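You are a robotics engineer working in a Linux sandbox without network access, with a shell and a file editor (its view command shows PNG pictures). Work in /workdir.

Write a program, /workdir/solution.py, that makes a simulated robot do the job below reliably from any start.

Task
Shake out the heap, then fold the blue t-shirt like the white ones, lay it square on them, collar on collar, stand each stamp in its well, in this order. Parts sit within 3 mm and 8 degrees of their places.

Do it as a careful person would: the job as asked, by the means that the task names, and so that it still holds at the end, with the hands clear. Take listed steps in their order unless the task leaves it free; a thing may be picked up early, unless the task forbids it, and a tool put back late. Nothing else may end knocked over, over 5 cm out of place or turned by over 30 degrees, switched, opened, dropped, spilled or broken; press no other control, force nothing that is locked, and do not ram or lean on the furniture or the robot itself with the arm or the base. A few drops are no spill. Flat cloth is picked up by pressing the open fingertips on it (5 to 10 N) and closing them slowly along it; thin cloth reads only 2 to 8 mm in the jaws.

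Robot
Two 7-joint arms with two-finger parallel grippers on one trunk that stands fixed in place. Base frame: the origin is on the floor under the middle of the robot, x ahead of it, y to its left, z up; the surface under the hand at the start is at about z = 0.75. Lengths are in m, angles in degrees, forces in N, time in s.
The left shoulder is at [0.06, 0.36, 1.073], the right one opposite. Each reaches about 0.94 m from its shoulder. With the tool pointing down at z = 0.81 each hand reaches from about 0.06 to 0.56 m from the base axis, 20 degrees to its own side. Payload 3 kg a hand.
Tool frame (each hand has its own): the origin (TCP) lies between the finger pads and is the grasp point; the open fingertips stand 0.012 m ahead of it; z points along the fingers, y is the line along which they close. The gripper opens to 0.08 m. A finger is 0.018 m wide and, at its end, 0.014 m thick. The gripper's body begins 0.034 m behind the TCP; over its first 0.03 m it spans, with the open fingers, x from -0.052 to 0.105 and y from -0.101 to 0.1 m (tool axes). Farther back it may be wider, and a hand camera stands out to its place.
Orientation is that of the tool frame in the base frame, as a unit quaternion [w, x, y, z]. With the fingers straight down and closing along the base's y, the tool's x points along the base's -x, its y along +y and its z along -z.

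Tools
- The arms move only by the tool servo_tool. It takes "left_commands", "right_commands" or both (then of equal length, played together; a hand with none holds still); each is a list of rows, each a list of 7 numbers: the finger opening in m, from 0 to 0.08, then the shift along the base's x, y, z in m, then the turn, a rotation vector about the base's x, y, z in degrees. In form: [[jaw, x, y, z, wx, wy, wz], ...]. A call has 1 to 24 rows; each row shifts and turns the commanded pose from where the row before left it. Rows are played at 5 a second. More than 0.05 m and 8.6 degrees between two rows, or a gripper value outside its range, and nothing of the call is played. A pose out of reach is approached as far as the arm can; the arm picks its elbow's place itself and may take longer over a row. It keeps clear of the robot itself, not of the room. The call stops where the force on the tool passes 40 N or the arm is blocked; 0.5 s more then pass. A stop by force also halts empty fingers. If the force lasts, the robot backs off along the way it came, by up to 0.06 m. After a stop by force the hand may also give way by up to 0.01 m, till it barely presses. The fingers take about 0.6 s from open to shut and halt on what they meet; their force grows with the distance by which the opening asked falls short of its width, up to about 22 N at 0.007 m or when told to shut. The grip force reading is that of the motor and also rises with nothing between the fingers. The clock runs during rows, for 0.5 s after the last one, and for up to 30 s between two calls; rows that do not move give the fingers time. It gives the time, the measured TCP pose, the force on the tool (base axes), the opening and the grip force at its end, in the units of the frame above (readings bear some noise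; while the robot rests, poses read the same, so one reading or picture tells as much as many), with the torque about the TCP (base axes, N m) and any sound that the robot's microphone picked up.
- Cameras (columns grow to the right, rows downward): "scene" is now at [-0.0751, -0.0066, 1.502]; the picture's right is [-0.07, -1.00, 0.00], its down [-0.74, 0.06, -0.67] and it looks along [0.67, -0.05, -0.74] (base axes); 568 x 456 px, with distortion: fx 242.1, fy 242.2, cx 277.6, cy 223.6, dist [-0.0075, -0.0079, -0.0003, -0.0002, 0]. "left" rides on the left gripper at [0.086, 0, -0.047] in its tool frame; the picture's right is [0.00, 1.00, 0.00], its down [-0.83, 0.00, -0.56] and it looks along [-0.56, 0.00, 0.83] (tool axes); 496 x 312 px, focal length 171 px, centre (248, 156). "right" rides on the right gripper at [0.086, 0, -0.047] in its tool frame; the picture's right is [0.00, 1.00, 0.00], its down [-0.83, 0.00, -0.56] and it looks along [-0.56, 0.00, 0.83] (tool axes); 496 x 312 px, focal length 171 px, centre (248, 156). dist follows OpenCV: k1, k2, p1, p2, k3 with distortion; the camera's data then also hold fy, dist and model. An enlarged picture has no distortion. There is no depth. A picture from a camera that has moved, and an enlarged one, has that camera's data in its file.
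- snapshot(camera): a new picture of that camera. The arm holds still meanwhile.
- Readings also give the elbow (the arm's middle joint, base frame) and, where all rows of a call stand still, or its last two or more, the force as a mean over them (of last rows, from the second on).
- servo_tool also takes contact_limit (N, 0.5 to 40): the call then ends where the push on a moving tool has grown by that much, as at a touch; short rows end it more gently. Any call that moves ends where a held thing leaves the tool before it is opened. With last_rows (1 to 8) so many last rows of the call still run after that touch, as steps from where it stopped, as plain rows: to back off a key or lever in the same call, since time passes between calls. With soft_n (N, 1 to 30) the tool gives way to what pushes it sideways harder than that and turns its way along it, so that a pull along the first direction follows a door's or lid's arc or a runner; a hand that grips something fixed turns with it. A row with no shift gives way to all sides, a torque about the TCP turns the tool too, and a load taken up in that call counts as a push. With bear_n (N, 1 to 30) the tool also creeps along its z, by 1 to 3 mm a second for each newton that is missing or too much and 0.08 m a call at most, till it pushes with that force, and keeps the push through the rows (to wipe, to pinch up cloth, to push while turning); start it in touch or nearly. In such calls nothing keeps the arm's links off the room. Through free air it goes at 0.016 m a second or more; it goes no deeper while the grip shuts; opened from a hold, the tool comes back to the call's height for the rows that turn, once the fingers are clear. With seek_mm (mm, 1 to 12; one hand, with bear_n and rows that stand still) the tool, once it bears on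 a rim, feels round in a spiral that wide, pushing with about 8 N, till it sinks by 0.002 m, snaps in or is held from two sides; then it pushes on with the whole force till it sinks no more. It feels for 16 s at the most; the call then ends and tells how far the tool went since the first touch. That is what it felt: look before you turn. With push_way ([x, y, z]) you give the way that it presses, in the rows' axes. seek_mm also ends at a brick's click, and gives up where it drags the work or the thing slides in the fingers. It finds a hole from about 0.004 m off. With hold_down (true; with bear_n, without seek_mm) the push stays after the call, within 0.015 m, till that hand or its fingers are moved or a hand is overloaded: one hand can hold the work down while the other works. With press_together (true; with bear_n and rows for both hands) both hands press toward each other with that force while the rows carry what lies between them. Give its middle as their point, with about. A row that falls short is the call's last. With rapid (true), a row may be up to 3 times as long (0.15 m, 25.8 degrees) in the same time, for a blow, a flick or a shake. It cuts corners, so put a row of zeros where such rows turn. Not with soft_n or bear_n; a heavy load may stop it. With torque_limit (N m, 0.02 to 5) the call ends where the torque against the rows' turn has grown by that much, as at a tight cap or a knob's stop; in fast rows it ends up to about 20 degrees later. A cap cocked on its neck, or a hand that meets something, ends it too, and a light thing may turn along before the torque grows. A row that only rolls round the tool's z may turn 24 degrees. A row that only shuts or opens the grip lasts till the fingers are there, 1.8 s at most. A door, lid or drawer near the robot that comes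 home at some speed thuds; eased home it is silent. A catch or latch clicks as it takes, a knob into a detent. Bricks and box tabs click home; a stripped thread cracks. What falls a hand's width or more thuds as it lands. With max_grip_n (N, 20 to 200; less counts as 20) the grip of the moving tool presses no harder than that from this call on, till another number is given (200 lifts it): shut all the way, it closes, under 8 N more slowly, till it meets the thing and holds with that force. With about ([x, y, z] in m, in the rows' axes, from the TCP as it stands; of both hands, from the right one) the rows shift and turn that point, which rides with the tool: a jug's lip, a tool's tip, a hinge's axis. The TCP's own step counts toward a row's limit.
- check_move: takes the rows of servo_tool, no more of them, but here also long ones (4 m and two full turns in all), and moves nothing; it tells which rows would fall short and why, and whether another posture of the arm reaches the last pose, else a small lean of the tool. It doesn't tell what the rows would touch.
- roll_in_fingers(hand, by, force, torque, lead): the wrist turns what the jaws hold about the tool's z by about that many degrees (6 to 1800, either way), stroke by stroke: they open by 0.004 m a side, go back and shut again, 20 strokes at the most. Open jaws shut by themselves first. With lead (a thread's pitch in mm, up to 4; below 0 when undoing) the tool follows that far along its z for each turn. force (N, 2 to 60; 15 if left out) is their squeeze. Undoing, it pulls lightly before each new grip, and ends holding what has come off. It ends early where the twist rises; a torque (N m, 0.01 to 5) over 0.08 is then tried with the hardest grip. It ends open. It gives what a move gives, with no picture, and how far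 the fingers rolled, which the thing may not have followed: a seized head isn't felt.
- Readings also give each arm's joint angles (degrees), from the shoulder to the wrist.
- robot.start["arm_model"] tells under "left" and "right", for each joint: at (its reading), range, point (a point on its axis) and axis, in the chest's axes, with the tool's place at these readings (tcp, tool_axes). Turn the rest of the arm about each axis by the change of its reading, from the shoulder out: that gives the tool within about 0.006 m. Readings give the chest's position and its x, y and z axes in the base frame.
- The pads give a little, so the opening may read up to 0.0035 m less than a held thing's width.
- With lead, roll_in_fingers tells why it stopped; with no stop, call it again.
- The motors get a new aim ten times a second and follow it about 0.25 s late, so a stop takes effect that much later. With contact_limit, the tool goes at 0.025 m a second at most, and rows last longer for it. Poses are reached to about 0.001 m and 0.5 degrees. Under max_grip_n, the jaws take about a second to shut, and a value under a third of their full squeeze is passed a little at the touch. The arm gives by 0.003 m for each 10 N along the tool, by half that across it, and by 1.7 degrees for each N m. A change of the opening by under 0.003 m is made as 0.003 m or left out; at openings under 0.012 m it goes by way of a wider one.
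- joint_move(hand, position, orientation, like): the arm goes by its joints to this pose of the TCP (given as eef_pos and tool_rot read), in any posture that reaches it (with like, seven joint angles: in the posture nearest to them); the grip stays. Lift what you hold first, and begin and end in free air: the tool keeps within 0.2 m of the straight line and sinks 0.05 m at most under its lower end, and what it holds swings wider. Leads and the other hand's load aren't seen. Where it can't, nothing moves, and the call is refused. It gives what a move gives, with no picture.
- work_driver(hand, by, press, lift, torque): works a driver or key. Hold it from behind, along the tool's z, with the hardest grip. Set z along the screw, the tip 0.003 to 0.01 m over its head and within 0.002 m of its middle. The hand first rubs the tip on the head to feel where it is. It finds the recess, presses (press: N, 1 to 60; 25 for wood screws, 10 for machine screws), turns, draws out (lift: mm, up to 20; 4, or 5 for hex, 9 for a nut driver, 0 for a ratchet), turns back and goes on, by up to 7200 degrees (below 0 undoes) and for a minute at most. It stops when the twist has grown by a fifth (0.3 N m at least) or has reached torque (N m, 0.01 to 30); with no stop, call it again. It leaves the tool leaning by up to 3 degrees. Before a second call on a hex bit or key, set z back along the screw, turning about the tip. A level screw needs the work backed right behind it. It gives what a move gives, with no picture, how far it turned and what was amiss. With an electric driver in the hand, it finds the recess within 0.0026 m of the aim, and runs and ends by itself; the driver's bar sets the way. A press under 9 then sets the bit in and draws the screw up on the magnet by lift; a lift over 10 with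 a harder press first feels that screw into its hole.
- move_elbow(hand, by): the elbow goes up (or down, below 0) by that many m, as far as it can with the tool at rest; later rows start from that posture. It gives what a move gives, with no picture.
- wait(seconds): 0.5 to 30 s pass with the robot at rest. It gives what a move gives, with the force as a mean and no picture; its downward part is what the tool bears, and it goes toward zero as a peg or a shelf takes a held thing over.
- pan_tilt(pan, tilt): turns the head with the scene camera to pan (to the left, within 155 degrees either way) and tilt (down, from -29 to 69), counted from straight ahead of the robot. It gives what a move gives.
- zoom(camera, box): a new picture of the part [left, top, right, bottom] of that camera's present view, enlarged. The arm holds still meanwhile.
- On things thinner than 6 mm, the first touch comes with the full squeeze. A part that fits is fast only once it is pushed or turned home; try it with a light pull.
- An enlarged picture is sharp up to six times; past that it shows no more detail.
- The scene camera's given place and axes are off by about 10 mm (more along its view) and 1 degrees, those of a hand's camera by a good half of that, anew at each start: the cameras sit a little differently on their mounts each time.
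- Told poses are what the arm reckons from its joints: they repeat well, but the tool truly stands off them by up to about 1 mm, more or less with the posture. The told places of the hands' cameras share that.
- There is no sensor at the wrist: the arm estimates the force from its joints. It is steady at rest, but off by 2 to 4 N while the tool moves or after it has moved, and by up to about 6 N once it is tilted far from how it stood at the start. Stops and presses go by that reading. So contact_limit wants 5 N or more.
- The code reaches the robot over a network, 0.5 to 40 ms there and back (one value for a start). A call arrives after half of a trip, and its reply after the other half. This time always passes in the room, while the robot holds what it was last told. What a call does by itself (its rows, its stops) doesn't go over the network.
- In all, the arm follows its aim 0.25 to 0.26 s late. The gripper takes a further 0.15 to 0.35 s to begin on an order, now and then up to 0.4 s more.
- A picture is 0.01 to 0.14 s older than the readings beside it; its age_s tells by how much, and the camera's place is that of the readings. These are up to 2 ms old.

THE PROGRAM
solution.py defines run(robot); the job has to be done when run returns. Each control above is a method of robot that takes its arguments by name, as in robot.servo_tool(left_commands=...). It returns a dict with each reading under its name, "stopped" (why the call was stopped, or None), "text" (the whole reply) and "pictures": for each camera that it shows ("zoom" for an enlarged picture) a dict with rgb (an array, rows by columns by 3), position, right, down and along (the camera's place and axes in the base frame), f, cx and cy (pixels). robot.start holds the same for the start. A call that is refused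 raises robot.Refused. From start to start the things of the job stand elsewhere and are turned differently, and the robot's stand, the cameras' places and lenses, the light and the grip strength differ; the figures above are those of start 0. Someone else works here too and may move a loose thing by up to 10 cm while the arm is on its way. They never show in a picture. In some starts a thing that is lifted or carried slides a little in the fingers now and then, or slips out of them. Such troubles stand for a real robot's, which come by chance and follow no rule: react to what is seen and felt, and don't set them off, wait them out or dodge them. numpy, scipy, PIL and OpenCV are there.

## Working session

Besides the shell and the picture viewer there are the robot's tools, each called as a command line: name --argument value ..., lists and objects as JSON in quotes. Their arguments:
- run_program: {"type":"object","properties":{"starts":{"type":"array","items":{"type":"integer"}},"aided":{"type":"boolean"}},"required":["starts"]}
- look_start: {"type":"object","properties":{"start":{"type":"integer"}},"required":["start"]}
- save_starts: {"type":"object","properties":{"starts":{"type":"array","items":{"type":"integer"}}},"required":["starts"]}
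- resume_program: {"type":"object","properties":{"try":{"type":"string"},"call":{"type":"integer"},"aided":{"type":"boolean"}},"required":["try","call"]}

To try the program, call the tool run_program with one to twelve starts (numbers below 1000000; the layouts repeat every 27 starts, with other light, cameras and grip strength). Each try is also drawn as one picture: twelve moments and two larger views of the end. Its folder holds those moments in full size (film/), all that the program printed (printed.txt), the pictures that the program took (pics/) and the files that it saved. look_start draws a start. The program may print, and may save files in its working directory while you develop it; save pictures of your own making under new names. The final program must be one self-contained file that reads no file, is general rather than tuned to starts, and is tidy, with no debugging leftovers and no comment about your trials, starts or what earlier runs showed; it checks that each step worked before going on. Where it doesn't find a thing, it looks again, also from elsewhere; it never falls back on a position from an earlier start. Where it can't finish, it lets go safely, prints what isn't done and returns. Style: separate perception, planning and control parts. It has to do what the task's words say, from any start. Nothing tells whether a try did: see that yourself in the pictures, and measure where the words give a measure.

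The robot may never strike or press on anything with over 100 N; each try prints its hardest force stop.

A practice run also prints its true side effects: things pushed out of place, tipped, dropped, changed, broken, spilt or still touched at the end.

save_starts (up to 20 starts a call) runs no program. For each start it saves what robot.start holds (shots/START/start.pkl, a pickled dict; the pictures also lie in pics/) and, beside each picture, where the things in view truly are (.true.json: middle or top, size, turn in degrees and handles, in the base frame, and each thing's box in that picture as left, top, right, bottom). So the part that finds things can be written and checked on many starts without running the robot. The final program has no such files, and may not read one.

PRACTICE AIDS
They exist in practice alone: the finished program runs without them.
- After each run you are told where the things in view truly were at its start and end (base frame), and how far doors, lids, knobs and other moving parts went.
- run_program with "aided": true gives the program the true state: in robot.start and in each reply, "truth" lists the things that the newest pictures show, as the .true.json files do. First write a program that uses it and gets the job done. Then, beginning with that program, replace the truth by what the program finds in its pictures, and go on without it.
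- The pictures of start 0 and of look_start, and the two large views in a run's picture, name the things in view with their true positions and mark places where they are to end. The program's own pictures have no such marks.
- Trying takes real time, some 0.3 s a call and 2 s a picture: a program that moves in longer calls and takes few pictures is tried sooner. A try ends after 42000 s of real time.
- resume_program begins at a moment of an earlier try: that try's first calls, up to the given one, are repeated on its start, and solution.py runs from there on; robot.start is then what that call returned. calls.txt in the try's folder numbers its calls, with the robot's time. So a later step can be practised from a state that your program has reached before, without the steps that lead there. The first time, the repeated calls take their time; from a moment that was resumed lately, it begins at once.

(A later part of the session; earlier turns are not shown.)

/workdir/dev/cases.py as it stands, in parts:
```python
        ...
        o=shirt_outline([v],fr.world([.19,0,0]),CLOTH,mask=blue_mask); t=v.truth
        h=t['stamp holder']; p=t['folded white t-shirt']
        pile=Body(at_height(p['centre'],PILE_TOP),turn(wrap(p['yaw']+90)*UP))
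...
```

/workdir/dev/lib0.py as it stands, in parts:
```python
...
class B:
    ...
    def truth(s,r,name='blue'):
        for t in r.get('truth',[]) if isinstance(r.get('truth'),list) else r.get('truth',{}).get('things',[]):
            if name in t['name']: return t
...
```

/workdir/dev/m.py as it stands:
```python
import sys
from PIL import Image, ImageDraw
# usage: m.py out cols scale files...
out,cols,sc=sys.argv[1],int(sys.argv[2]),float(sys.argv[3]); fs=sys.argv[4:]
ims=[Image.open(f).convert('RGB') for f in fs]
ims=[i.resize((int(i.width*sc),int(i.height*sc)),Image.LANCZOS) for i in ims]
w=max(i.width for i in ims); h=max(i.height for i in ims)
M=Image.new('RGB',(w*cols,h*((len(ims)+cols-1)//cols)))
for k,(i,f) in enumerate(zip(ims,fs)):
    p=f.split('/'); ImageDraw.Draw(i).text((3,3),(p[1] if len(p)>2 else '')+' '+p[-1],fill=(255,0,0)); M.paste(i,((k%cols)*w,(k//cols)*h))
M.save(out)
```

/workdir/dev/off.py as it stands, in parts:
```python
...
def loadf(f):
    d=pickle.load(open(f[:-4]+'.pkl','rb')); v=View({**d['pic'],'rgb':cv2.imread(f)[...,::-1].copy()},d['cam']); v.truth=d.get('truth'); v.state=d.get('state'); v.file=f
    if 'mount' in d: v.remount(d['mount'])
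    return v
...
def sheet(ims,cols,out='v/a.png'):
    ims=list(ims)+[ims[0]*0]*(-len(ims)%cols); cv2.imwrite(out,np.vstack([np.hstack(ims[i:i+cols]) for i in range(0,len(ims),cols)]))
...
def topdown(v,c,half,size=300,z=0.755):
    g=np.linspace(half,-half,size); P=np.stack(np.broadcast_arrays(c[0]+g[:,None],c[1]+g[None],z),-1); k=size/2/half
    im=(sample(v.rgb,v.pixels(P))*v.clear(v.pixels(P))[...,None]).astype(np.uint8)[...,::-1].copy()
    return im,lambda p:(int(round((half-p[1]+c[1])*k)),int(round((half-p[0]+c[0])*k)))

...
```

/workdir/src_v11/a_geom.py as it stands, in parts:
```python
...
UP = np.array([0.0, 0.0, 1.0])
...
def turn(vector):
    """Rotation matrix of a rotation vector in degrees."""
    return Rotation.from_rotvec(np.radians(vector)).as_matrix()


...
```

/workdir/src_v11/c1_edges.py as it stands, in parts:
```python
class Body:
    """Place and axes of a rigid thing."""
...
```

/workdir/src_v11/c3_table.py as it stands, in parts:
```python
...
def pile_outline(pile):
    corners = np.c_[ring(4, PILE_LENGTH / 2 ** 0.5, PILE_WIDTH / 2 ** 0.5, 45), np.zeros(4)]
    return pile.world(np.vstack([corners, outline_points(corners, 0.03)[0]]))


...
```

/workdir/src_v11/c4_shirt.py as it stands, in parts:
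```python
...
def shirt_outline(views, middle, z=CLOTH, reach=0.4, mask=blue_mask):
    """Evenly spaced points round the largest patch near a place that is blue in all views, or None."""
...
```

```bash
cd /workdir && cat src/e3_stamps.py src/d2_stamp_plan.py
```

```text
class StampWork:
    """Stands stamps aside and in their wells, with the left hand."""

    def __init__(self, table):
        self.table, self.arms, self.eyes = table, table.arms, table.eyes

    def take(self, colour, goals):
        """Takes a stamp by its knob and carries it over one of the goals.

        Returns its pose in the hand and the pose that puts it down, or None if it was moved or lost."""
        arms, stamp = self.arms, self.table.stamps[colour]
        obstacles = self.table.obstacles(colour)
        for grasp, put in stamp_moves("left", colour, stamp, goals, obstacles, arms.pose["left"])[:25]:
            over = grasp.but(by=0.04 * (UP if stamp.tilt > 55 else stamp.R[:, 2]))
            carry = carrying_legs(grasp, put, relative(tool_body(grasp), stamp), obstacles)
            if arms.can(*travel_legs(arms.pose, {"left": over}), {"left": grasp}, *carry, {"left": put}):
                break
        else:
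            raise Trouble(f"the {colour} stamp cannot be reached")
        LOG("  take", colour, "grasp", np.round([grasp.az, grasp.lean, grasp.roll]), "put", np.round([put.az, put.lean, put.roll]), put.p.round(3))  #D
        arms.travel(still=1, left=over)
        view = self.eyes.see("left", stamp.world(HEAD / 2), 0.1)
        seen, share = refit_stamp(colour, [view], stamp, self.table.holder)
        LOG("    over", round(share, 2), ((seen.world(HEAD) - stamp.world(HEAD)) * 1000).round(1))  #D
        if share < 0.4 or np.linalg.norm(seen.world(HEAD) - stamp.world(HEAD)) > 0.006:
            return None
        arms.run({"left": grasp, "step": 0.0105}, {"left": grasp})
        held = relative(arms.tool("left"), stamp)
        arms.run({"left": grasp.but(jaw=0)}, *carry, max_grip_n=STAMP_GRIP)
        LOG("    carried", round(carry[0]["left"].p[2], 3), arms.width("left"), arms.state["left_finger_force"])  #D
        return (held, put.but(jaw=0)) if arms.width("left") > 0.008 else None

    def release(self):
        opened = self.arms.pose["left"].but(jaw=KNOB_JAW)
        self.arms.run({"left": opened, "rows": 2}, {"left": opened.but(z=TRAVEL_HEIGHT), "step": 0.03})
        self.arms.lift_elbow("left")

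    def in_hand(self, colour, held):
        """The held stamp's pose in the hand as its camera sees it, or None if it is not there."""
        tool = self.arms.tool("left")
        stamp = combined(tool, held)
        view = self.eyes.see("left", stamp.world(HEAD / 3), 0.085)
        for slide in (0, 0.004, 0.008):
            start = Body(stamp.p - slide * UP, stamp.R)
            seen, share = refit_stamp(colour, [view], start, self.table.holder, (0.004, 0.002, 0.001, 0.001))
            LOG("    in hand", round(share, 2), ((relative(tool, seen).p - held.p) * 1000).round(2), turn_vector(relative(tool, seen).R @ held.R.T).round(1))  #D
            if share > 0.55:
                return relative(tool, seen)
        return None

    def stand_aside(self, colour):
        """Stands a stamp upright on bare table, away from where the shirt is folded."""
        table = self.table
        middle = np.array([table.edge + 0.2, table.board[1] + 0.245])
        views = [self.eyes.look("left", at_height(middle, TABLE), 0.45, 0.34, az=90)]
        others = table.obstacles(colour)
        spots = [middle + [x, y] for y in (0, 0.025) for x in (0, 0.07, -0.07, 0.14, 0.035, -0.035, 0.21, -0.12)]
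        spots += [np.array([table.edge + x, table.board[1] + y]) for x in (0.41, 0.45) for y in (0.18, 0.12)]
        spots = [spot for spot in spots if is_bare(views, spot, 0.04)
                 and (np.linalg.norm(others[:, :2] - spot, axis=1) - others[:, 3]).min() > 0.04]
        if not spots:
            raise Trouble("there is no free place to stand a stamp")
        goals = [Body(at_height(spot, TABLE + 0.001), turn(angle * UP)) for spot in spots[:2] for angle in range(0, 360, 30)]
        if (taken := self.take(colour, goals)) is not None:
            held, put = taken
            self.arms.attempt({"left": put, "step": 0.0045}, contact_limit=7)
            ball = combined(self.arms.tool("left"), held).world(HEAD / 3)
            table.stamps[colour] = Body(at_height(ball, TABLE), np.eye(3))
        self.release()

    def clear_the_way(self):
        """Moves the stamps that the shirt or the hands would brush against."""
        table = self.table
        views = table.overviews([table.edge + 0.16, table.board[1] + 0.09])
        for colour in WELLS:
            with suppress(Trouble):
                table.find_stamp(colour, views)
        for colour in sorted(table.stamps, key=lambda c: table.stamps[c].tilt):
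            for _ in range(3):
                if colour not in table.stamps or table.stamps[colour].world(HEAD / 2)[1] > table.board[1] + 0.15:
                    break
                with self.arms.recovering():
                    self.stand_aside(colour)
                with suppress(Trouble):
                    table.find_stamp(colour)

    def insert(self, colour):
        """Takes an upright stamp, lines it up with its well by eye and lowers it in."""
        arms, table = self.arms, self.table
        taken = self.take(colour, well_poses(colour, table.holder))
        held = taken and taken[0]
        for nudge in (None, 0, 0, 0.001, -0.001):
            held = held and self.in_hand(colour, held)
            if held is None:
                break
            stamp = combined(arms.tool("left"), held)
            others = [stamp] + [table.stamps[other] for other in table.seated]
            holder, share = fit_holder([self.eyes.see("left", table.holder.p, 0.2)], table.holder, others)
            LOG("    holder", round(share, 2), ((holder.p - table.holder.p) * 1000).round(2), turn_vector(holder.R @ table.holder.R.T).round(1))  #D
            if share < 0.4:
                break
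            goal = max(well_poses(colour, holder, 0.003), key=lambda pose: np.trace(pose.R.T @ stamp.R))
            goal.p += (nudge or 0) * arms.tool("left").R[:, 0]
            arms.settle("left", pose_for(goal, held, arms.pose["left"]))
            if nudge is None:
                continue
            above = arms.pose["left"]
            arms.attempt({"left": above.but(by=-(0.002 + WELL_DEPTH) * holder.R[:, 2]), "step": 0.0018}, contact_limit=6)
            depth = -holder.local(combined(arms.tool("left"), held).p)[2]
            LOG("    depth", round(depth * 1000, 1), arms.force("left"))  #D
            if depth > WELL_DEPTH - 0.003:
                table.seated.add(colour)
                self.release()
                return
            arms.run({"left": above, "rows": 3})
        if arms.width("left") > 0.008 and arms.pose["left"].jaw == 0:
            self.put_back(colour, held or taken[0])
        self.release()

    def put_back(self, colour, held):
        put = pose_for(self.table.stamps[colour], held, self.arms.pose["left"])
        put = max((put.but(az=put.az + 360 * k) for k in (-1, 0, 1)), key=lambda pose: wrist_room("left", pose))
        self.arms.travel(left=put.but(by=0.024 * UP))
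        self.arms.attempt({"left": put, "step": 0.004}, contact_limit=7)

    def seat_all(self):
        """Works on the stamps till each is seen to stand in its well."""
        table, tries = self.table, dict.fromkeys(WELLS, 0)
        self.arms.park("right")
        table.check_holder()
        while waiting := [colour for colour in WELLS if colour not in table.seated and tries[colour] < 7]:
            colour = min(waiting, key=lambda c: (c not in table.stamps, tries[c], c in table.stamps and table.stamps[c].tilt > 55))
            tries[colour] += 1 if colour in table.stamps else 4
            with self.arms.recovering():
                stamp = table.find_stamp(colour)
                if is_seated(colour, stamp, table.holder):
                    table.seated.add(colour)
                elif stamp.tilt > 55:
                    self.stand_aside(colour)
                else:
                    self.insert(colour)
                    table.check_holder()
        if missing := [colour for colour in WELLS if colour not in table.seated]:
            raise Trouble("still outside: " + ", ".join(missing))
def holder_balls(holder):
    spots = [[x, y, -0.015] for x in np.linspace(-0.04, 0.04, 5) for y in np.linspace(-0.072, 0.072, 8)]
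    return np.c_[holder.world(spots), np.full(len(spots), 0.017)]


def tool_body(pose):
    return Body(pose.p, pose.R)


def relative(frame, body):
    return Body(frame.local(body.p), frame.R.T @ body.R)


def combined(frame, body):
    return Body(frame.world(body.p), frame.R @ body.R)


def pose_for(goal, held, like):
    """The hand's pose that brings a held thing to its goal."""
    R = goal.R @ held.R.T
    return like.fitted(goal.p - R @ held.p, R)


def well_poses(colour, holder, height=0.0):
    """The stamp's poses over its well, one for each turn at which it fits."""
    return [combined(holder, Body(at_height(WELLS[colour], height), turn(angle * UP)))
            for angle in range(0, 360, SYMMETRY[colour])]


def is_seated(colour, stamp, holder):
    local = relative(holder, stamp)
    return (np.linalg.norm(local.p[:2] - WELLS[colour]) < 0.0025 and local.p[2] < 0.003 - WELL_DEPTH and local.tilt < 6)


def knob_grasps(stamp):
    """Poses of the hand around a stamp's head."""
    head, axis = stamp.world(HEAD), stamp.R[:, 2]
    if stamp.tilt > 55:
        return [Pose(head + 0.0045 * UP, heading(-axis) + az, lean, jaw=KNOB_JAW)
                for az, lean in ((0, 45), (0, 37), (0, 30), (180, -16))]
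    tip = turn(stamp.tilt * unit(np.cross(UP, axis)))
    return [Pose(head, az, jaw=KNOB_JAW).fitted(head, tip @ Pose(head, az, lean).R)
            for az in range(0, 360, 15) for lean in (0, -15, 18)]


def stamp_moves(hand, colour, stamp, goals, obstacles, present):
    """Pairs of poses that take a stamp up and put it down at one of the goals, best first."""
    def windings(pose):
        turned = [pose.but(az=pose.az + 360 * k) for k in (-2, -1, 0, 1)]
        return [(pose_cost(hand, q, obstacles), q) for q in turned if wrist_room(hand, q) > -30]

    moves = []
    for grasp in knob_grasps(stamp):
        held = relative(tool_body(grasp), stamp)
        puts = []
        for goal in goals:
            upright = pose_for(goal, held, grasp)
            put = upright.but(lean=np.clip(upright.lean, -36, 60))
            sole = combined(tool_body(put), held).world(stamp_outline(colour, 0.0))
            put.p[2] -= goal.local(sole)[:, 2].min()
            puts += [(cost + (abs(put.lean - upright.lean) / 15) ** 2, q) for cost, q in windings(put)]
        for cost, first in windings(grasp):
            options = [(cost + more + abs(put.az - first.az) / 300 + abs(first.az - present.az) / 400, first, put)
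                       for more, put in puts]
            moves += sorted(options, key=lambda move: move[0])[:8 if stamp.tilt > 55 else 1]
    return [move[1:] for move in sorted(moves, key=lambda move: move[0]) if move[0] < 25]


def carrying_legs(grasp, put, held, obstacles):
    """Legs that carry a held stamp over the pose put, as low as the obstacles and a slide in the fingers allow."""
    for z in np.arange(max(grasp.p[2], put.p[2], TABLE + 0.055) + 0.024, TRAVEL_HEIGHT + 0.06, 0.01):
        first, last = grasp.but(z=z, jaw=0), put.but(z=z, jaw=0)
        path = [poses["left"] for poses in sample_legs({"left": first}, [{"left": last, "step": 0.015, "spin": 15}])]
        balls = [np.vstack([arm_balls("left", pose)[0], stamp_balls([combined(tool_body(pose), held)])]) for pose in path]
        if ball_gap(np.vstack(balls), obstacles) > -0.004:
            break
    return [{"left": pose, "step": 0.03, "spin": 12} for pose in (first, last, put.but(by=0.024 * UP, jaw=0))]
```

View /workdir/runs/027_start48/film.png

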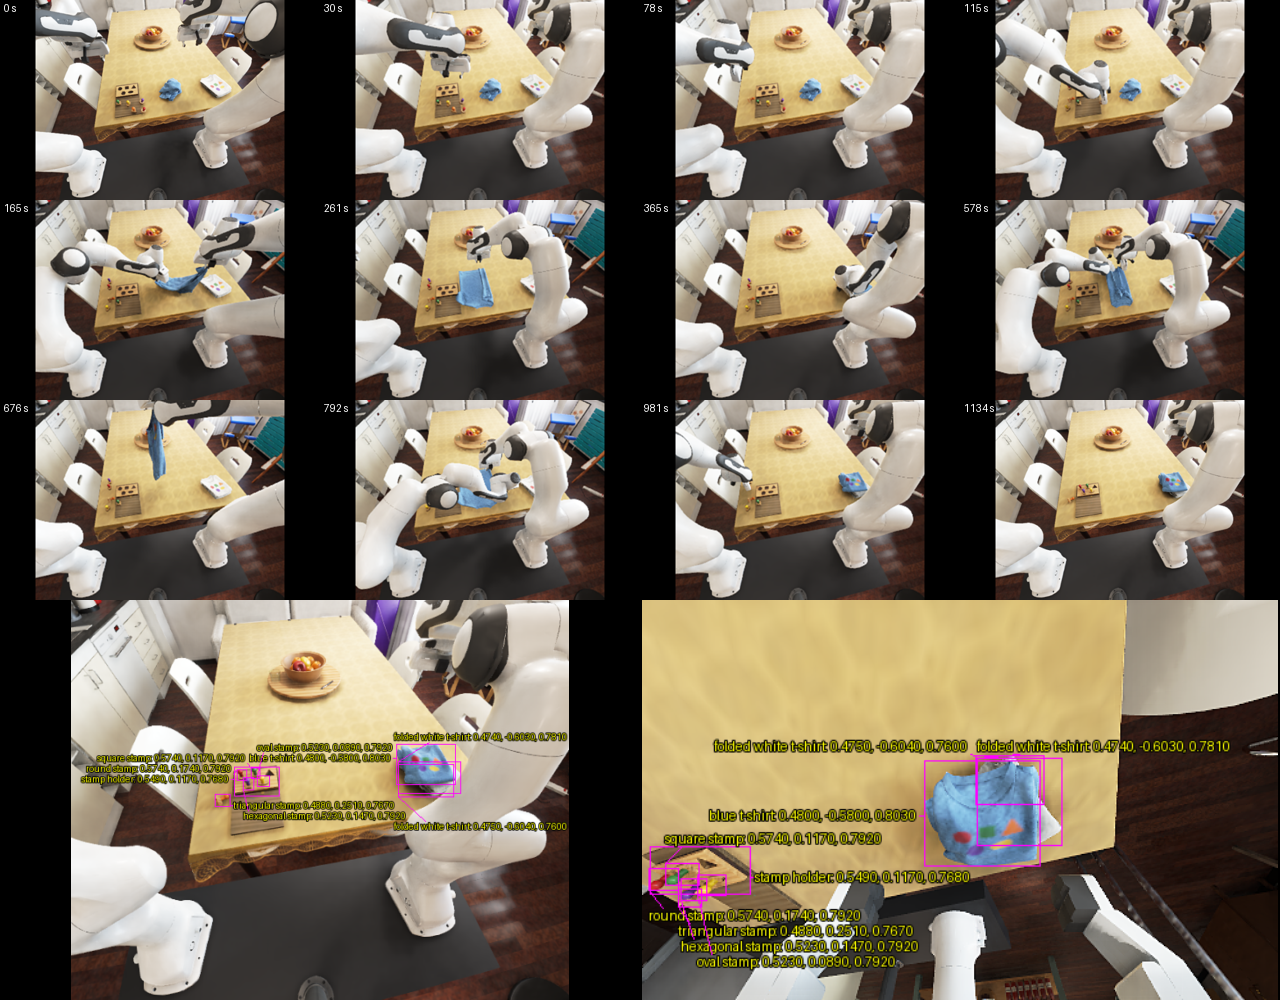

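```bash
cd /workdir && cat dev/fin.py; cat src/d1_reach.py; ls runs/027_start48/*.png | sed 's/.*\///' | grep -v "inspect_stamp\|measure\|take\.\|in_hand\|insert\|check_h" | tr '\n' ' '
```

```text
import sys
exec(open('dev/off.py').read())
run,tag,k,half,z=sys.argv[1],sys.argv[2],int(sys.argv[3]),float(sys.argv[4]),float(sys.argv[5]); ims=[]
for s in sys.argv[6:]:
    try: v=load(f'runs/{run}_start{s}',tag,k)
    except IndexError: continue
    t=v.truth and v.truth.get('blue t-shirt')
    o=shirt_outline([v],[0.6,-0.3],z,0.6,mask=shirt_mask); c=(o.min(0)+o.max(0))/2
    im,px=topdown(v,c,half,330,z)
    if t:
        for i,p in enumerate(t['own_corners']): cv2.putText(im,str(i),(px(p)[0]-4,px(p)[1]+4),0,.4,(0,0,255))
        cv2.circle(im,px(t['neck']),2,(0,0,255),-1)
    cv2.putText(im,s+(' %.3f'%t['top_z'] if t else ''),(3,14),0,.5,(0,0,255)); ims.append(im)
sheet(ims,6)
TRAVEL_HEIGHT = TABLE + 0.11
SWING_HEIGHT = TABLE + 0.18
HAND_BALLS = np.array([[0, y, -0.067, 0.034] for y in (-0.072, -0.036, 0, 0.036, 0.072)]
                      + [[0.086, 0, -0.052, 0.026], [0.055, 0, -0.07, 0.022], [0, 0, -0.012, 0.024]]
                      + [[0, 0, z, 0.048] for z in (-0.125, -0.18, -0.245)])
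ARM_BALLS = np.array([[s, 0, 0.055] for s in (0, 0.25, 0.5, 0.75, 1)] + [[s, 0.085, 0.045] for s in (0, 0.2, 0.4)])


def other_hand(hand):
    return HANDS[hand == "left"]


def arm_joints(hand, pose):
    """Elbow (held high) and wrist of an arm in this pose, and the level direction toward its inner side."""
    shoulder, pointing = SHOULDER[hand], pose.R[..., 2]
    flange = pose.p - 0.207 * pointing
    side = unit(np.cross(UP, flange - shoulder))
    wrist = flange + 0.088 * unit(np.cross(side, pointing))
    span = np.linalg.norm(wrist - shoulder, axis=-1, keepdims=True)
    line = (wrist - shoulder) / span
    along = np.clip((0.3266 ** 2 - 0.3928 ** 2 + span ** 2) / (2 * span), -0.326, 0.326)
    elbow = shoulder + along * line + np.sqrt(0.3266 ** 2 - along ** 2) * unit(UP - line * line[..., 2:])
    return elbow, wrist, -SIDE[hand] * side


def balls_at(middles, radii):
    return np.concatenate([middles, np.broadcast_to(radii, middles.shape[:-1])[..., None]], axis=-1)


def tool_balls(pose, balls):
    return balls_at(pose.p[..., None, :] + balls[:, :3] @ pose.R.swapaxes(-1, -2), balls[:, 3])


def arm_balls(hand, pose):
    """Balls (x, y, z, radius) that cover hand and forearm, and the reach that the arm has to spare."""
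    elbow, wrist, inward = (point[..., None, :] for point in arm_joints(hand, pose))
    forearm = balls_at(wrist + (elbow - wrist) * ARM_BALLS[:, :1] + inward * ARM_BALLS[:, 1:2], ARM_BALLS[:, 2])
    return (np.concatenate([tool_balls(pose, HAND_BALLS), forearm], axis=-2),
            0.715 - np.linalg.norm(wrist[..., 0, :] - SHOULDER[hand], axis=-1))


def ball_gap(balls, others):
    """The smallest gap between each set of balls and one set of others."""
    gaps = (cdist(balls.reshape(-1, 4)[:, :3], others[:, :3]) - others[:, 3]).min(axis=1)
    return (gaps.reshape(balls.shape[:-1]) - balls[..., 3]).min(axis=-1)


def wrist_middle(hand, point):
    """The hand's heading at which its wrist is halfway between the stops."""
    line = point - SHOULDER[hand]
    return np.degrees(np.arctan2(line[..., 1], line[..., 0])) + 135 * SIDE[hand]


def wrist_room(hand, pose):
    """Degrees that the wrist can still roll before its stop."""
    return 164 - abs(pose.az - wrist_middle(hand, pose.p))


def plain_posture(hand, pose):
    """The joint angles for a pose, roughly, with the elbow high and neither upper arm nor forearm twisted."""
    elbow, wrist, inward = arm_joints(hand, pose)
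    ahead = np.cross(UP, SIDE[hand] * inward)
    upper, fore, tool = (np.degrees(np.arctan2(np.sum(link * ahead, axis=-1), link[..., 2]))
                         for link in (elbow - SHOULDER[hand], wrist - elbow, pose.R[..., 2]))
    return (-SIDE[hand] * np.degrees(np.arctan2(ahead[..., 1], ahead[..., 0])), upper - 14.6, 0, (fore - upper + 26.7) % 360, 0,
            wrap(tool - fore - 12.1), SIDE[hand] * (pose.az - wrist_middle(hand, pose.p)) - 45)


def pose_cost(hand, pose, obstacles=None):
    """How awkward a pose is: near the end of the reach or of the wrist's roll or bend, tilted, or close to obstacles."""
    balls, spare = arm_balls(hand, pose)
    cost = ((pose.lean / 40) ** 2 + (pose.roll / 20) ** 2 + np.maximum(0, 10 - wrist_room(hand, pose)) / 12
            + np.maximum(0, 0.015 - spare) * 200 + np.maximum(0, spare - 0.44) * 30
            + (np.maximum(0, -18 - plain_posture(hand, pose)[5]) / 6) ** 2)
    if obstacles is not None:
        fingers = np.array([[0, s * (pose.jaw / 2 + 0.008), z, 0.012] for s in (-1, 1) for z in (0.002, -0.015)])
        cost += np.maximum(0, 0.006 - ball_gap(np.concatenate([balls, tool_balls(pose, fingers)], axis=-2), obstacles)) * 500
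    return cost


def viewing_poses(hand, point, height, side, wish, firmness, obstacles):
    """Poses, best first, from which the hand's camera sees a point clear of the fingers, side degrees off its middle."""
    options = []
    for az, lean in product(np.round(wish.az / 15) * 15 + np.arange(-360, 361, 15), (12, 0, -8, 24, 36)):
        R = Pose(point, az, lean).R
        sight = R @ CAMERA_AXES @ [np.tan(np.radians(side)), -0.3, 1.0]
        pose = Pose(point + sight * height / sight[2] - R @ CAMERA_IN_TOOL, az, lean)
        if wrist_room(hand, pose) > -5:
            unwished = abs(lean - wish.lean) / 30 + abs(az - wish.az) / 150
            options.append((pose_cost(hand, pose, obstacles) + firmness * unwished, pose))
    return [pose for _, pose in sorted(options, key=lambda option: option[0])]


def sample_legs(start, legs):
    """The hands' poses, row by row, along legs."""
    hands = [hand for hand in HANDS if any(hand in leg for leg in legs)]
    now, path = dict(start), []
    for leg in legs:
        step, count = leg.get("step", 0.048), leg.get("rows", 1)
        spin = leg.get("spin", 8.0 if step <= 0.05 else 15.0)
        for hand in hands:
            a, b = now[hand], leg.get(hand, now[hand])
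            angle = np.hypot(b.az - a.az, b.lean - a.lean) + abs(b.roll - a.roll)
            count = int(max(count, np.ceil(np.linalg.norm(b.p - a.p) / step - 1e-6), np.ceil(angle / spin)))
        path += [{hand: now[hand].toward(leg.get(hand, now[hand]), (i + 1) / count) for hand in hands}
                 for i in range(count)]
        now.update(path[-1])
    return path


def gap_along(start, legs):
    """The smallest gap between the arms along legs."""
    path = sample_legs(start, [{**leg, "step": 0.06, "spin": 20} for leg in legs])
    return min(ball_gap(*[arm_balls(hand, {**start, **poses}[hand])[0] for hand in HANDS]) for poses in path)


def travel_ways(start, goals):
    """Ways up, across and down to the goals, together or in turn; those that keep the arms well apart come first."""
    def high(pose):
        return pose.but(z=max(pose.p[2], TRAVEL_HEIGHT))

    rise = {hand: high(start[hand]) for hand in goals if start[hand].p[2] < TRAVEL_HEIGHT - 0.015}
    across = {hand: high(goal) for hand, goal in goals.items()}
    down = {hand: goal for hand, goal in goals.items() if goal.p[2] < TRAVEL_HEIGHT}
    ways = [[across]]
    if len(goals) == 2:
        ways += [[{hand: across[hand]} for hand in order] for order in permutations(HANDS)]
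        ways.sort(key=lambda way: -min(0.09, round(gap_along({**start, **rise}, way), 3)))
    return [[{**leg, "step": 0.035 if leg is down else 0.09} for leg in [rise, *way, down] if leg] for way in ways]


def travel_legs(start, goals):
    return travel_ways(start, goals)[0]


def parking_pose(hand, present):
    """A pose out of the way of the other arm and of the scene camera, far enough out that the upper arm leans forward."""
    if hand == "left":
        return Pose([0.63, 0.66, 1.08], np.clip(present.az, 5, 200))
    return Pose([0.67, -0.6, 1.06], np.clip(present.az, -200, -20))
film.png p001_search.png p007_search.png p013_survey.png p014_clear_the_way.png p015_clear_the_way.png p026_stand_aside.png p030_find_stamp.png p031_find_stamp.png p032_find_stamp.png p033_find_stamp.png p036_stand_aside.png p040_stand_aside.png p044_stand_aside.png p048_pick_up.png p049_pick_up.png p050_pick_up.png p051_take_lowest.png p052_stretch.png p053_take_free_sleeve.png p054_stretch.png p055_hang_by_hem.png p056_lay_open.png p057_fold_sides.png p058_fold_sides.png p059_fold_hem.png p060_find_pile.png p061_find_pile.png p062_lay_on_pile.png p063_inspect.png p064_inspect.png p065_pick_up.png p066_pick_up.png p067_pick_up.png p068_take_lowest.png p069_take_lowest.png p070_stretch.png p071_take_free_sleeve.png p072_stretch.png p073_hang_by_hem.png p074_lay_open.png p075_fold_sides.png p076_fold_sides.png p077_fold_hem.png p078_find_pile.png p079_find_pile.png p080_lay_on_pile.png p081_inspect.png p082_inspect.png p083_pick_up.png p084_pick_up.png p085_pick_up.png p086_take_lowest.png p087_take_lowest.png p088_stretch.png p089_take_free_sleeve.png p090_stretch.png p091_hang_by_hem.png p092_lay_open.png p093_fold_sides.png p094_fold_sides.png p095_fold_sides.png p096_fold_sides.png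 p097_fold_sides.png p098_fold_hem.png p099_find_pile.png p100_find_pile.png p101_lay_on_pile.png p102_inspect.png p103_inspect.png p144_stand_aside.png p148_stand_aside.png p152_stand_aside.png p156_stand_aside.png p160_stand_aside.png p164_stand_aside.png p168_stand_aside.png 
```

```bash
cd /workdir && cat src/d3_shirt_plan.py
```

```text
OPEN_EDGE = Polynomial([0.158, -0.02])
FOLDED_EDGE = Polynomial([0.082, 0.012])
CREASE = 0.202
TILTS = np.array(list(product((0, -8, -15, 8, 16, 22, 28, 34, 40, 46), (0, -15, 15))))
COST_LIMIT = 12.0
FOLD_INSET = 0.027
LIFT = ((0.016, 0.014, 0), (0.02, 0.045, 0), (0.04, 0.11, 0), (0.095, 0.2, 0), (0.1, 0.28, 0))
DRAPE = ((0.53, 1.14, 26), (0.485, 0.93, 26), (0.195, 0.73, 26), (-0.155, 0.43, 28), (-0.42, 0.17, 32))


@dataclass
class Grip:
    """The path of the fingertips from a pinch on, the opening before it, and the hand's wished heading."""
    path: np.ndarray
    jaw: float
    az: float
    slack: float = 45.0
    period: float = 180.0


@dataclass
class Stance:
    """A heading with which a hand may follow a grip. Poses, their costs and the balls that cover the arm are
    listed by point of the path and by tilt; raised has the balls for the hand's way in and out."""
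    cost: float
    poses: Pose
    costs: np.ndarray
    balls: np.ndarray
    raised: np.ndarray

    @cached_property
    def least_cost(self):
        return self.cost + path_cost(self.costs.min(axis=1))


def path_cost(costs):
    return 0.8 * costs[0] + 0.7 * max(costs)


def best_stances(hand, grip, present, obstacles):
    lean, roll = TILTS.T
    tips = 0.012 * np.cos(np.radians(lean)) + 0.008 * np.sin(np.radians(abs(lean)))
    stances = []
    for az in np.round(wrist_middle(hand, grip.path[0]) / 15) * 15 + grip.az % 15 + np.arange(-180, 166, 15):
        poses = Pose(grip.path[:, None] + tips[:, None] * UP, az, lean, roll, grip.jaw)
        balls, raised = (arm_balls(hand, poses.but(p=p))[0] for p in (poses.p, poses.p * [1, 1, 0] + TRAVEL_HEIGHT * UP))
        costs = (pose_cost(hand, poses, obstacles) + np.maximum(0, -lean) / 30
                 + 500 * np.maximum(0, TABLE + 0.05 - balls[..., :5, 2].min(axis=-1)))
        costs[0] += np.where(roll == 0, np.maximum(0, lean - 28) / 6, np.inf)
        cost = abs(az - present.az) / 300 + (wrap(az - grip.az, grip.period) / grip.slack) ** 2
        stances.append(Stance(cost, poses, costs, balls, raised))
    return sorted(stances, key=lambda stance: stance.least_cost)[:18]


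def crowding(first, second):
    """The cost of two arms' closeness, for each pair of their sets of balls."""
    gaps = cdist(first[..., :3].reshape(-1, 3), second[..., :3].reshape(-1, 3)).reshape(first.shape[:2] + second.shape[:2])
    gaps = ((gaps - second[0, :, 3]).min(axis=3) - first[0, :, 3:]).min(axis=1)
    return 40 * np.maximum(0, 0.06 - gaps) + 1000 * np.maximum(0, 0.038 - gaps)


def choose_tilts(stances):
    """The cost and each hand's poses if, point by point, the hands take the best tilts for their stances."""
    count, chosen, totals = len(stances[0].costs), [], []
    for point in range(count):
        costs = [stance.costs[point] + (np.sum((TILTS - TILTS[chosen[-1][i]]) ** 2, axis=1) / 400 if chosen else 0)
                 for i, stance in enumerate(stances)]
        fair = [np.nonzero(cost < cost.min() + 5)[0] for cost in costs]
        total = costs[0][fair[0]]
        if len(stances) == 2:
            crowded = crowding(stances[0].balls[point, fair[0]], stances[1].balls[point, fair[1]])
            if point in (0, count - 1):
                crowded = np.maximum(crowded, crowding(stances[0].raised[point, fair[0]], stances[1].raised[point, fair[1]]))
            total = total[:, None] + costs[1][fair[1]] + crowded
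        chosen.append([tilts[i] for tilts, i in zip(fair, np.unravel_index(total.argmin(), total.shape))])
        totals.append(total.min())
    return (sum(stance.cost for stance in stances) + path_cost(totals),
            [[Pose(stance.poses.p[point, tilt], stance.poses.az, *TILTS[tilt], stance.poses.jaw) for point, tilt in enumerate(tilts)]
             for stance, tilts in zip(stances, zip(*chosen))])


def plan_grips(grips, hands, present, obstacles):
    """The cost and each hand's poses for doing the grips at the same time."""
    least, plan = np.inf, None
    for stances in product(*[best_stances(hand, grip, present[hand], obstacles) for hand, grip in zip(hands, grips)]):
        if sum(stance.least_cost for stance in stances) < least:
            cost, poses = choose_tilts(stances)
            if cost < least:
                least, plan = cost, dict(zip(hands, poses))
    return least, plan


def fold_plans(grips, present, obstacles):
    """The workable plans for doing the grips, one for each choice of hands, best first."""
    plans = sorted((plan_grips(grips, hands, present, obstacles) for hands in permutations(HANDS, len(grips))), key=lambda plan: plan[0])
    for cost, plan in plans[:1]: LOG("    plan", round(cost, 1), *[(h[0], round(q[0].az), [int(p.lean) for p in q[::3]], int(sum(p.roll for p in q) / 15)) for h, q in plan.items()])  #D
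    return [plan for cost, plan in plans if cost < 2 * COST_LIMIT]


def tip_grip(hand, point, inward):
    """Pinches a corner so that the cloth will lead toward the other hand when both point ahead."""
    return Grip(point + np.outer((0.001, 0.06), UP), 0.035, inward + (70 if hand == "left" else -90), period=360)


def arc(start, end, height):
    angles = np.linspace(0, np.pi, 7)[:, None]
    return start + (end - start) * (1 - np.cos(angles)) / 2 + height * np.linalg.norm(end - start) / 2 * np.sin(angles) * UP


def floor_at(points, board):
    """The height of what lies under points: the table, or the board that has this corner."""
    offset = np.asarray(points)[..., :2] - board
    return TABLE + BOARD[2] * np.all((offset > 0) & (offset < BOARD[:2]), axis=-1)


def footing(points, board):
    """How far pinches at these points are from having one finger on the board and the other beside it."""
    x, y = (points[:, :2] - board).T
    return np.max([np.minimum(x - 0.008, y - 0.025), -y - 0.04, x - BOARD[0] - 0.02], axis=0)


def folding_place(edge, board, pile):
    """Where the open shirt is laid: a sleeve either well on the board or clear of it, the other clear of the pile,
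    the hem in reach and, as far as can be, the collar on the table."""
    def cost(frame):
        left, right = (np.linalg.norm((frame.world([0.016, -0.06 * SIDE[hand], 0]) - SHOULDER[hand])[:2]) for hand in HANDS)
        overhang = edge - frame.world([SHIRT_LENGTH, 0, 0])[0]
        excess = np.array([(left - 0.85) / 0.01, (right - 0.8) / 0.01, (overhang + 0.01) / 0.025,
                           (pile_outline(pile)[:, 1].max() + 0.24 - frame.p[1]) / 0.01])
        return np.sum(np.maximum(0, excess) ** 2) + 10 * max(left - 0.05, right)

    return min((Body([x, board[1] - y, CLOTH], turn(angle * UP))
                for x in np.arange(0.77, 0.95, 0.005) for y, angle in ((0.168, 176), (0.24, 182))), key=cost)


def holding_reach(z):
    return np.interp(z, (0.8, 1.0, 1.2, 1.37), (0.885, 0.925, 0.925, 0.885))


def holding_pose(hand, point):
    """The pose in which a hand holds cloth up at a point."""
    line = np.asarray(point) - SHOULDER[hand]
    reach = np.linalg.norm(line[:2])
    lean = np.interp(reach, (0.55, 0.88), (0, 40)) + np.interp(point[2], (0.85, 1.35), (0, np.interp(reach, (0.35, 0.6), (10, 50))))
    return Pose(point - max(0, reach - holding_reach(point[2])) * unit(at_height(line, 0)), heading(line) + 5 * SIDE[hand], lean, jaw=0)


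def holding_leg(middle, width, step):
    """Both hands side by side about a middle, or as near to it as both reach."""
    ahead = SHOULDER["left"][0] + np.sqrt(holding_reach(middle[2]) ** 2 - (abs(middle[1]) + SHOULDER["left"][1] - width / 2) ** 2)
    spots = {hand: [min(middle[0], ahead), middle[1] + SIDE[hand] * width / 2, middle[2]] for hand in HANDS}
    return {**{hand: holding_pose(hand, np.array(spot)) for hand, spot in spots.items()}, "step": step}


def corner_grip(point):
    """Pinches a corner of the hem."""
    return Grip(np.array([at_height(point, TABLE + 0.001), at_height(point, TABLE + 0.06)]), 0.035, 0, period=360)


def sleeve_spot(rim, frame, side, board, obstacles):
    """Where a sleeve with this rim is pinched: far out, toward the shoulder, and with both fingers on one level."""
    insets = np.repeat((0.021, 0.015, 0.009), len(rim))
    spots = np.tile(rim, (3, 1)) - np.outer(side * insets, frame.R[:, 1]) - 0.005 * frame.R[:, 0]
    room = np.minimum(0.03, ball_gap(balls_at(spots[:, None] + 0.01 * UP, 0), obstacles))
    merit = frame.local(spots) @ [0.28, side, 0] + 1.5 * insets + 3 * room + 4 * np.clip(footing(spots, board), -0.01, 0)
    return spots[np.argmax(merit)]


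def hem_spot(rim, frame, side, board):
    """Where a corner of the hem with this rim is pinched: near its edge, but with no finger on the board beside it."""
    x, y, _ = frame.local(rim).T * [[1], [side], [1]]
    corner = rim[np.argmax(np.where(y > y.max() - 0.016, y - 0.7 * x, -np.inf))]
    spots = corner + 0.024 * frame.R[:, 0] - np.outer(side * np.linspace(0.014, 0.024, 6), frame.R[:, 1])
    return spots[np.argmax(np.minimum(footing(spots, board), -0.005))]


def side_grips(outline, frame, side, edge, board, obstacles):
    """Folds over the sleeve and the hem's corner on one side, as far as they stick out, and strokes them down."""
    def excess(points):
        x, y, _ = frame.local(points).T
        return side * y - FOLDED_EDGE(x)

    def grip(spot, bend, stroke, slack):
        way, nudge = 2 * (excess(spot) - bend), 1.7 * excess(spot) + 0.03
        ends = ((way, 0.026), (way + stroke, 0.019)) if way > nudge / 3 else ((nudge, 0.016), (nudge, 0.03))
        goal, out = (at_height(spot - side * way * frame.R[:, 1], TABLE + height) for way, height in ends)
        path = np.vstack([arc(at_height(spot, floor_at(spot, board) + 0.001), goal, 0.7), out])
        return Grip(path, 0.035, heading(frame.R[:, 0]), slack)

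    loose = outline[(excess(outline) > 0.018) & (outline[:, 0] > edge + 0.008)]
    stations, grips = frame.local(loose)[:, 0], []
    if len(rim := loose[stations > 0.22]):
        grips.append(grip(sleeve_spot(rim, frame, side, board, obstacles), 0.0265 + 0.0025 * side, 0.05, 60))
    if len(rim := loose[stations < 0.15]):
        grips.append(grip(hem_spot(rim, frame, side, board), 0.023, 0.035, 20))
    return grips


def end_corners(outline, frame, inset):
    """How far from the axis of a panel, which points toward the robot, each hand pinches the panel's far end."""
    return {hand: -SIDE[hand] * (side_edge(outline, frame, -SIDE[hand], np.array([0.03]))[0] - inset) for hand in HANDS}


def hem_grips(outline, frame):
    """Folds the lower part of the long strip over toward the collar."""
    over = arc(np.array([0.016, 0, 0.02]), np.array([2 * CREASE - 0.016, 0.008, 0.03]), 0.7)
    return [Grip(frame.world(np.vstack([[0.016, 0, -0.001], over, over[-1] + 0.03 * UP]) + [0, y, 0]), 0.032, heading(frame.R[:, 1]), 90)
            for y in end_corners(outline, frame, 0.018).values()]


def hinging_pose(hand, point, ahead, pitch):
    """The pose in which a hand holds its end of the fold of a packet that lies along a heading.

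    The fingers close along that heading and point ahead by pitch; they point inward to keep the side flaps in."""
    lean = np.interp(point[2], (TABLE + 0.03, TABLE + 0.1), (-12 - 2 * SIDE[hand], -24))
    room = np.interp(np.linalg.norm((point - SHOULDER[hand])[:2]), (0.3, 0.5), (0, 1))
    return Pose(point, ahead + 90 * SIDE[hand], lean, -pitch * room * SIDE[hand], jaw=0.04)


def stacking_plan(outline, packet, length, pile):
    """Each hand's poses that take the packet by its fold and hang it over the pile, and those that lay it down face up."""
    corners, hanging, laying = end_corners(outline, packet, FOLD_INSET), {}, {}
    for hand, y in corners.items():
        across = SIDE[hand] * (corners["right"] - corners["left"] + 0.004) / 2
        over, *laying[hand] = [hinging_pose(hand, pile.world([x * length, across, z * length]), heading(pile.R[:, 0]), pitch)
                               for x, z, pitch in DRAPE]
        hanging[hand] = [hinging_pose(hand, packet.world([x, y, z]), heading(-packet.R[:, 0]), pitch) for x, z, pitch in LIFT] + [over]
    return hanging, laying


def stacking_cost(pile, outline, edge):
    """How badly the pile would lie for both hands to lay on it the packet with this outline; under 1 is good."""
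    reach = [np.linalg.norm((pile.world([x * PILE_LENGTH, 0.068, 0]) - SHOULDER["left"])[:2]) for x, *_ in (DRAPE[0], DRAPE[-1])]
    rim = pile_outline(pile)
    excess = np.array([(reach[0] - 0.885) / 0.02, (reach[1] - 0.845) / 0.02, (abs(heading(pile.R[:, 0]) - 4) - 4) / 25,
                       (depth_inside(outline[::8], rim).max() + 0.035) / 0.025, (edge + 0.01 - rim[:, 0].min()) / 0.025])
    return np.linalg.norm(np.maximum(0, excess))


def pushing_pose(pile, side, lean, along, across, height):
    """The right hand's pose with its fingertips' front edges at a place beside the pile, facing its left (side 1) or right."""
    cos, sin = direction(lean)
    point = pile.world([along, -side * (across + 0.009 * cos + 0.012 * sin), 0])
    return Pose(at_height(point, height + 0.012 * cos - 0.009 * sin), heading(pile.R[:, 0]) - 180 - 90 * side, lean)


def plan_push(pile, side, lean, cost):
    """The right hand's poses that push the pile sideways (1: to its left) with both fingertips, along the arc
    whose end has the least cost, and where the pile will then lie."""
    def pose(body, line):
        return pushing_pose(body, side, lean, np.clip(line, -0.05, 0.025), PILE_WIDTH / 2, TABLE + 0.011)

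    options = []
    for drift, bend in product(range(-24, 25, 6), np.linspace(-5, 5, 11)):
        line = 0.012 * side * bend - np.tan(np.radians(drift)) * PILE_WIDTH / 2
        if -0.08 < line < 0.062:
            step = Body(at_height(0.01 * direction(side * (90 - drift)), 0), turn(np.degrees(0.01 * bend) * UP))
            track = list(accumulate([step] * 32, combined, initial=pile))
            effort = pose_cost("right", pose(pile, line)) + abs(drift) / 100 + abs(bend) / 30
            costs = np.array([cost(body) for body in track[1:]])
            setbacks = np.maximum.accumulate(costs - np.minimum.accumulate(costs))
            options += [(costs[n] + n / 40 + effort, line, track[:n + 2]) for n in np.nonzero(setbacks < 0.5)[0]]
    _, line, track = min(options, key=lambda option: option[0])
    return [pose(pile, line).but(by=-0.025 * side * pile.R[:, 1])] + [pose(body, line) for body in track[::-2][::-1]], track[-1]
```

```bash
cd /workdir && cat > dev/ins2.py <<'E'
exec(open('dev/off.py').read())
# every stacking attempt: packet before, first inspect after
ims=[]
for d in sys.argv[1:]:
    F=sorted(glob.glob(d+'/p[0-9][0-9][0-9]_*.png'))
    for i,f in enumerate(F):
        if f.endswith('lay_on_pile.png') and i+1<len(F) and F[i+1].endswith('inspect.png'):
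            v=loadf(F[i+1]); t=v.truth.get('folded white t-shirt'); b=v.truth.get('blue t-shirt'); z=.807
            o=shirt_outline([v],[0.6,-0.3],z,0.6,mask=shirt_mask); c=(o.min(0)+o.max(0))/2
            im,px=topdown(v,c,.16,320,z)
            if t:
                P=pile_outline(Body(t['centre'],turn((t['yaw']+90)*UP)))[:4]; cv2.polylines(im,[np.int32([px(p) for p in P])],True,(0,255,255))
            if b:
                for k,p in enumerate(b['own_corners']): cv2.putText(im,str(k),(px(p)[0]-4,px(p)[1]+4),0,.4,(0,0,255))
                cv2.circle(im,px(b['neck']),2,(0,0,255),-1)
            cv2.putText(im,d.split('start')[1]+' '+os.path.basename(f)[:4],(3,14),0,.5,(0,0,255)); ims.append(im)
sheet(ims,5)
E
python dev/ins2.py runs/027_start*
```

```text
(no output)
```

View /workdir/v/a.png

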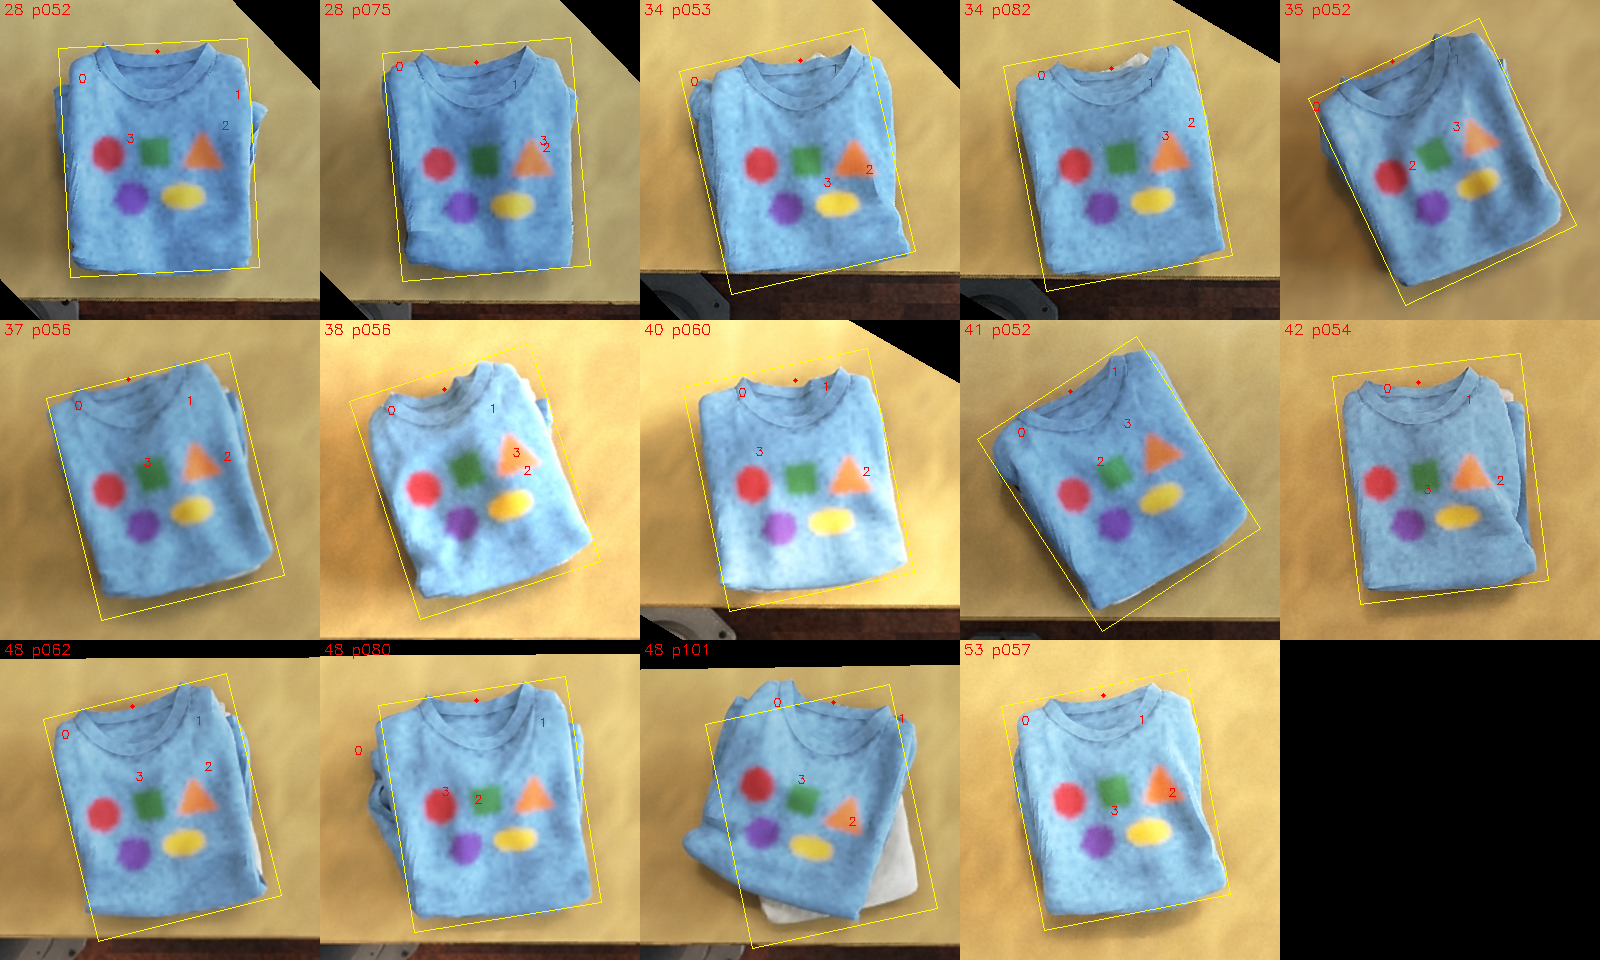

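```bash
cd /workdir && awk -F/ '$1>=770 && $1<=970' runs/027_start48/log.txt | cut -c1-230 | grep -v "press\|swing\|unwind"; cd runs/027_start48; python ../../dev/m.py ../../v/a.png 4 0.8 p092* p093*g p094*g p095*g p096*g p097*g p098*g p099*g p100*g p101*g p102*g 2>&1 | tail -1; cd ../..; python dev/m.py v/a.png 4 0.8 runs/027_start48/p09[2-9]*.png runs/027_start48/p10[0-3]*.png
```

```text
770/6320     pinched {'l': 0.0032, 'r': 0.0026}
774/6364 place [ 0.77  -0.138  0.755] edge 0.27400000000000013
784/6427   open 0.93
784/6427     print 0
784/6427 OPEN
784/6427   side 1 [ 0.772 -0.138  0.755] 180 [154. 153. 156. 159. 202. 188. 165.] 2
784/6427     plan 2.0 ('l', 0, [28, 34, 28], 0) ('r', 0, [0, 0, 0], 0)
795/6493     pinched {'l': 0.0046, 'r': 0.0035}
804/6545   side 1 [ 0.773 -0.153  0.755] 177 [ 91.  93.  97.  98. 100. 103. 107.] 1
804/6545     plan 0.0 ('l', -3, [0, 0, 0], 0)
813/6590     pinched {'l': 0.0052}
822/6633   side 1 [ 0.772 -0.151  0.755] 179 [92. 91. 93. 93. 93. 92. 84.] 0
822/6633   side -1 [ 0.772 -0.155  0.755] 179 [161. 161. 159. 159. 178. 198. 172.] 2
822/6634     plan 0.3 ('l', -1, [16, 16, 16], 0) ('r', -1, [0, 0, 0], 0)
836/6733     pinched {'l': 0.0032, 'r': 0.0049}
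846/6772   side -1 [ 0.775 -0.146  0.755] -179 [ 88.  92.  95.  98. 135. 172.  98.] 1
846/6772     plan 0.0 ('r', 1, [0, 0, 0], 0)
852/6808     pinched {'r': 0.0023}
857/6851     again {'r': 0.0038}
862/6890   side -1 [ 0.775 -0.144  0.755] -179 [ 88.  95.  97. 103. 101.  99.  94.] 1
862/6890     plan 0.0 ('r', 1, [0, 0, 0], 0)
869/6940     pinched {'r': 0.0061}
874/6987     plan 2.7 ('l', 106, [-15, -15, -8], 0) ('r', -59, [-15, -15, -8], 0)
894/7094     pinched {'l': 0.0029, 'r': 0.0035}
909/7207   packet [ 0.55  -0.138  0.755] -178 0.215 -0.096 [0.231 0.097]
911/7210   pile [ 0.465 -0.61   0.792] 17 8.9
919/7221     pushed  r [0.434, -0.57, 0.771] w=0.08 F=[-0.5, 0.3, 0.9] q=[-22, 22, -7, 142, 30, 29, 25]
922/7225   pile [ 0.432 -0.462  0.792] 12 0.2
931/7312     pinched {'l': 0.0061, 'r': 0.0061}
943/7496    !! 1 2 0.027 None left hand out of reach, approached as far as the arm can: row 2 (row 2: the arm would meet the other arm; short by 0.03 m and 0.0 degrees) left joints l [0.324, -0.411, 0.833] w=0.04 F=[2.1, -0.4, -1.
944/7505    !! 0 14 0.027 None left hand out of reach, approached as far as the arm can: row 1 (row 1: the arm would meet the other arm; short by 0.027 m and 0.0 degrees) left joint l [0.325, -0.411, 0.833] w=0.04 F=[1.9, -0.2, -1
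945/7518    !! 0 13 0.095 None left hand out of reach, approached as far as the arm can: row 1 (row 1: the arm would meet the other arm; short by 0.095 m and 3.0 degrees) left joint l [0.325, -0.41, 0.833] w=0.08 F=[1.8, -0.7, -1.
953/7547   neat [[-6, 16], [27, 43]] w 153 [1.71 2.36 3.34 1.4  0.16] 0.829
960/7589     pushed  r [0.424, -0.51, 0.768] w=0.08 F=[-0.3, 2.1, 1.9] q=[-33, 20, 8, 148, -110, 22, -29]
966/7607   returned [ 0.472 -0.604  0.792] 23 0.6
966/7607 STACKED
PIL.UnidentifiedImageError: cannot identify image file 'p092_lay_open.pkl'
```

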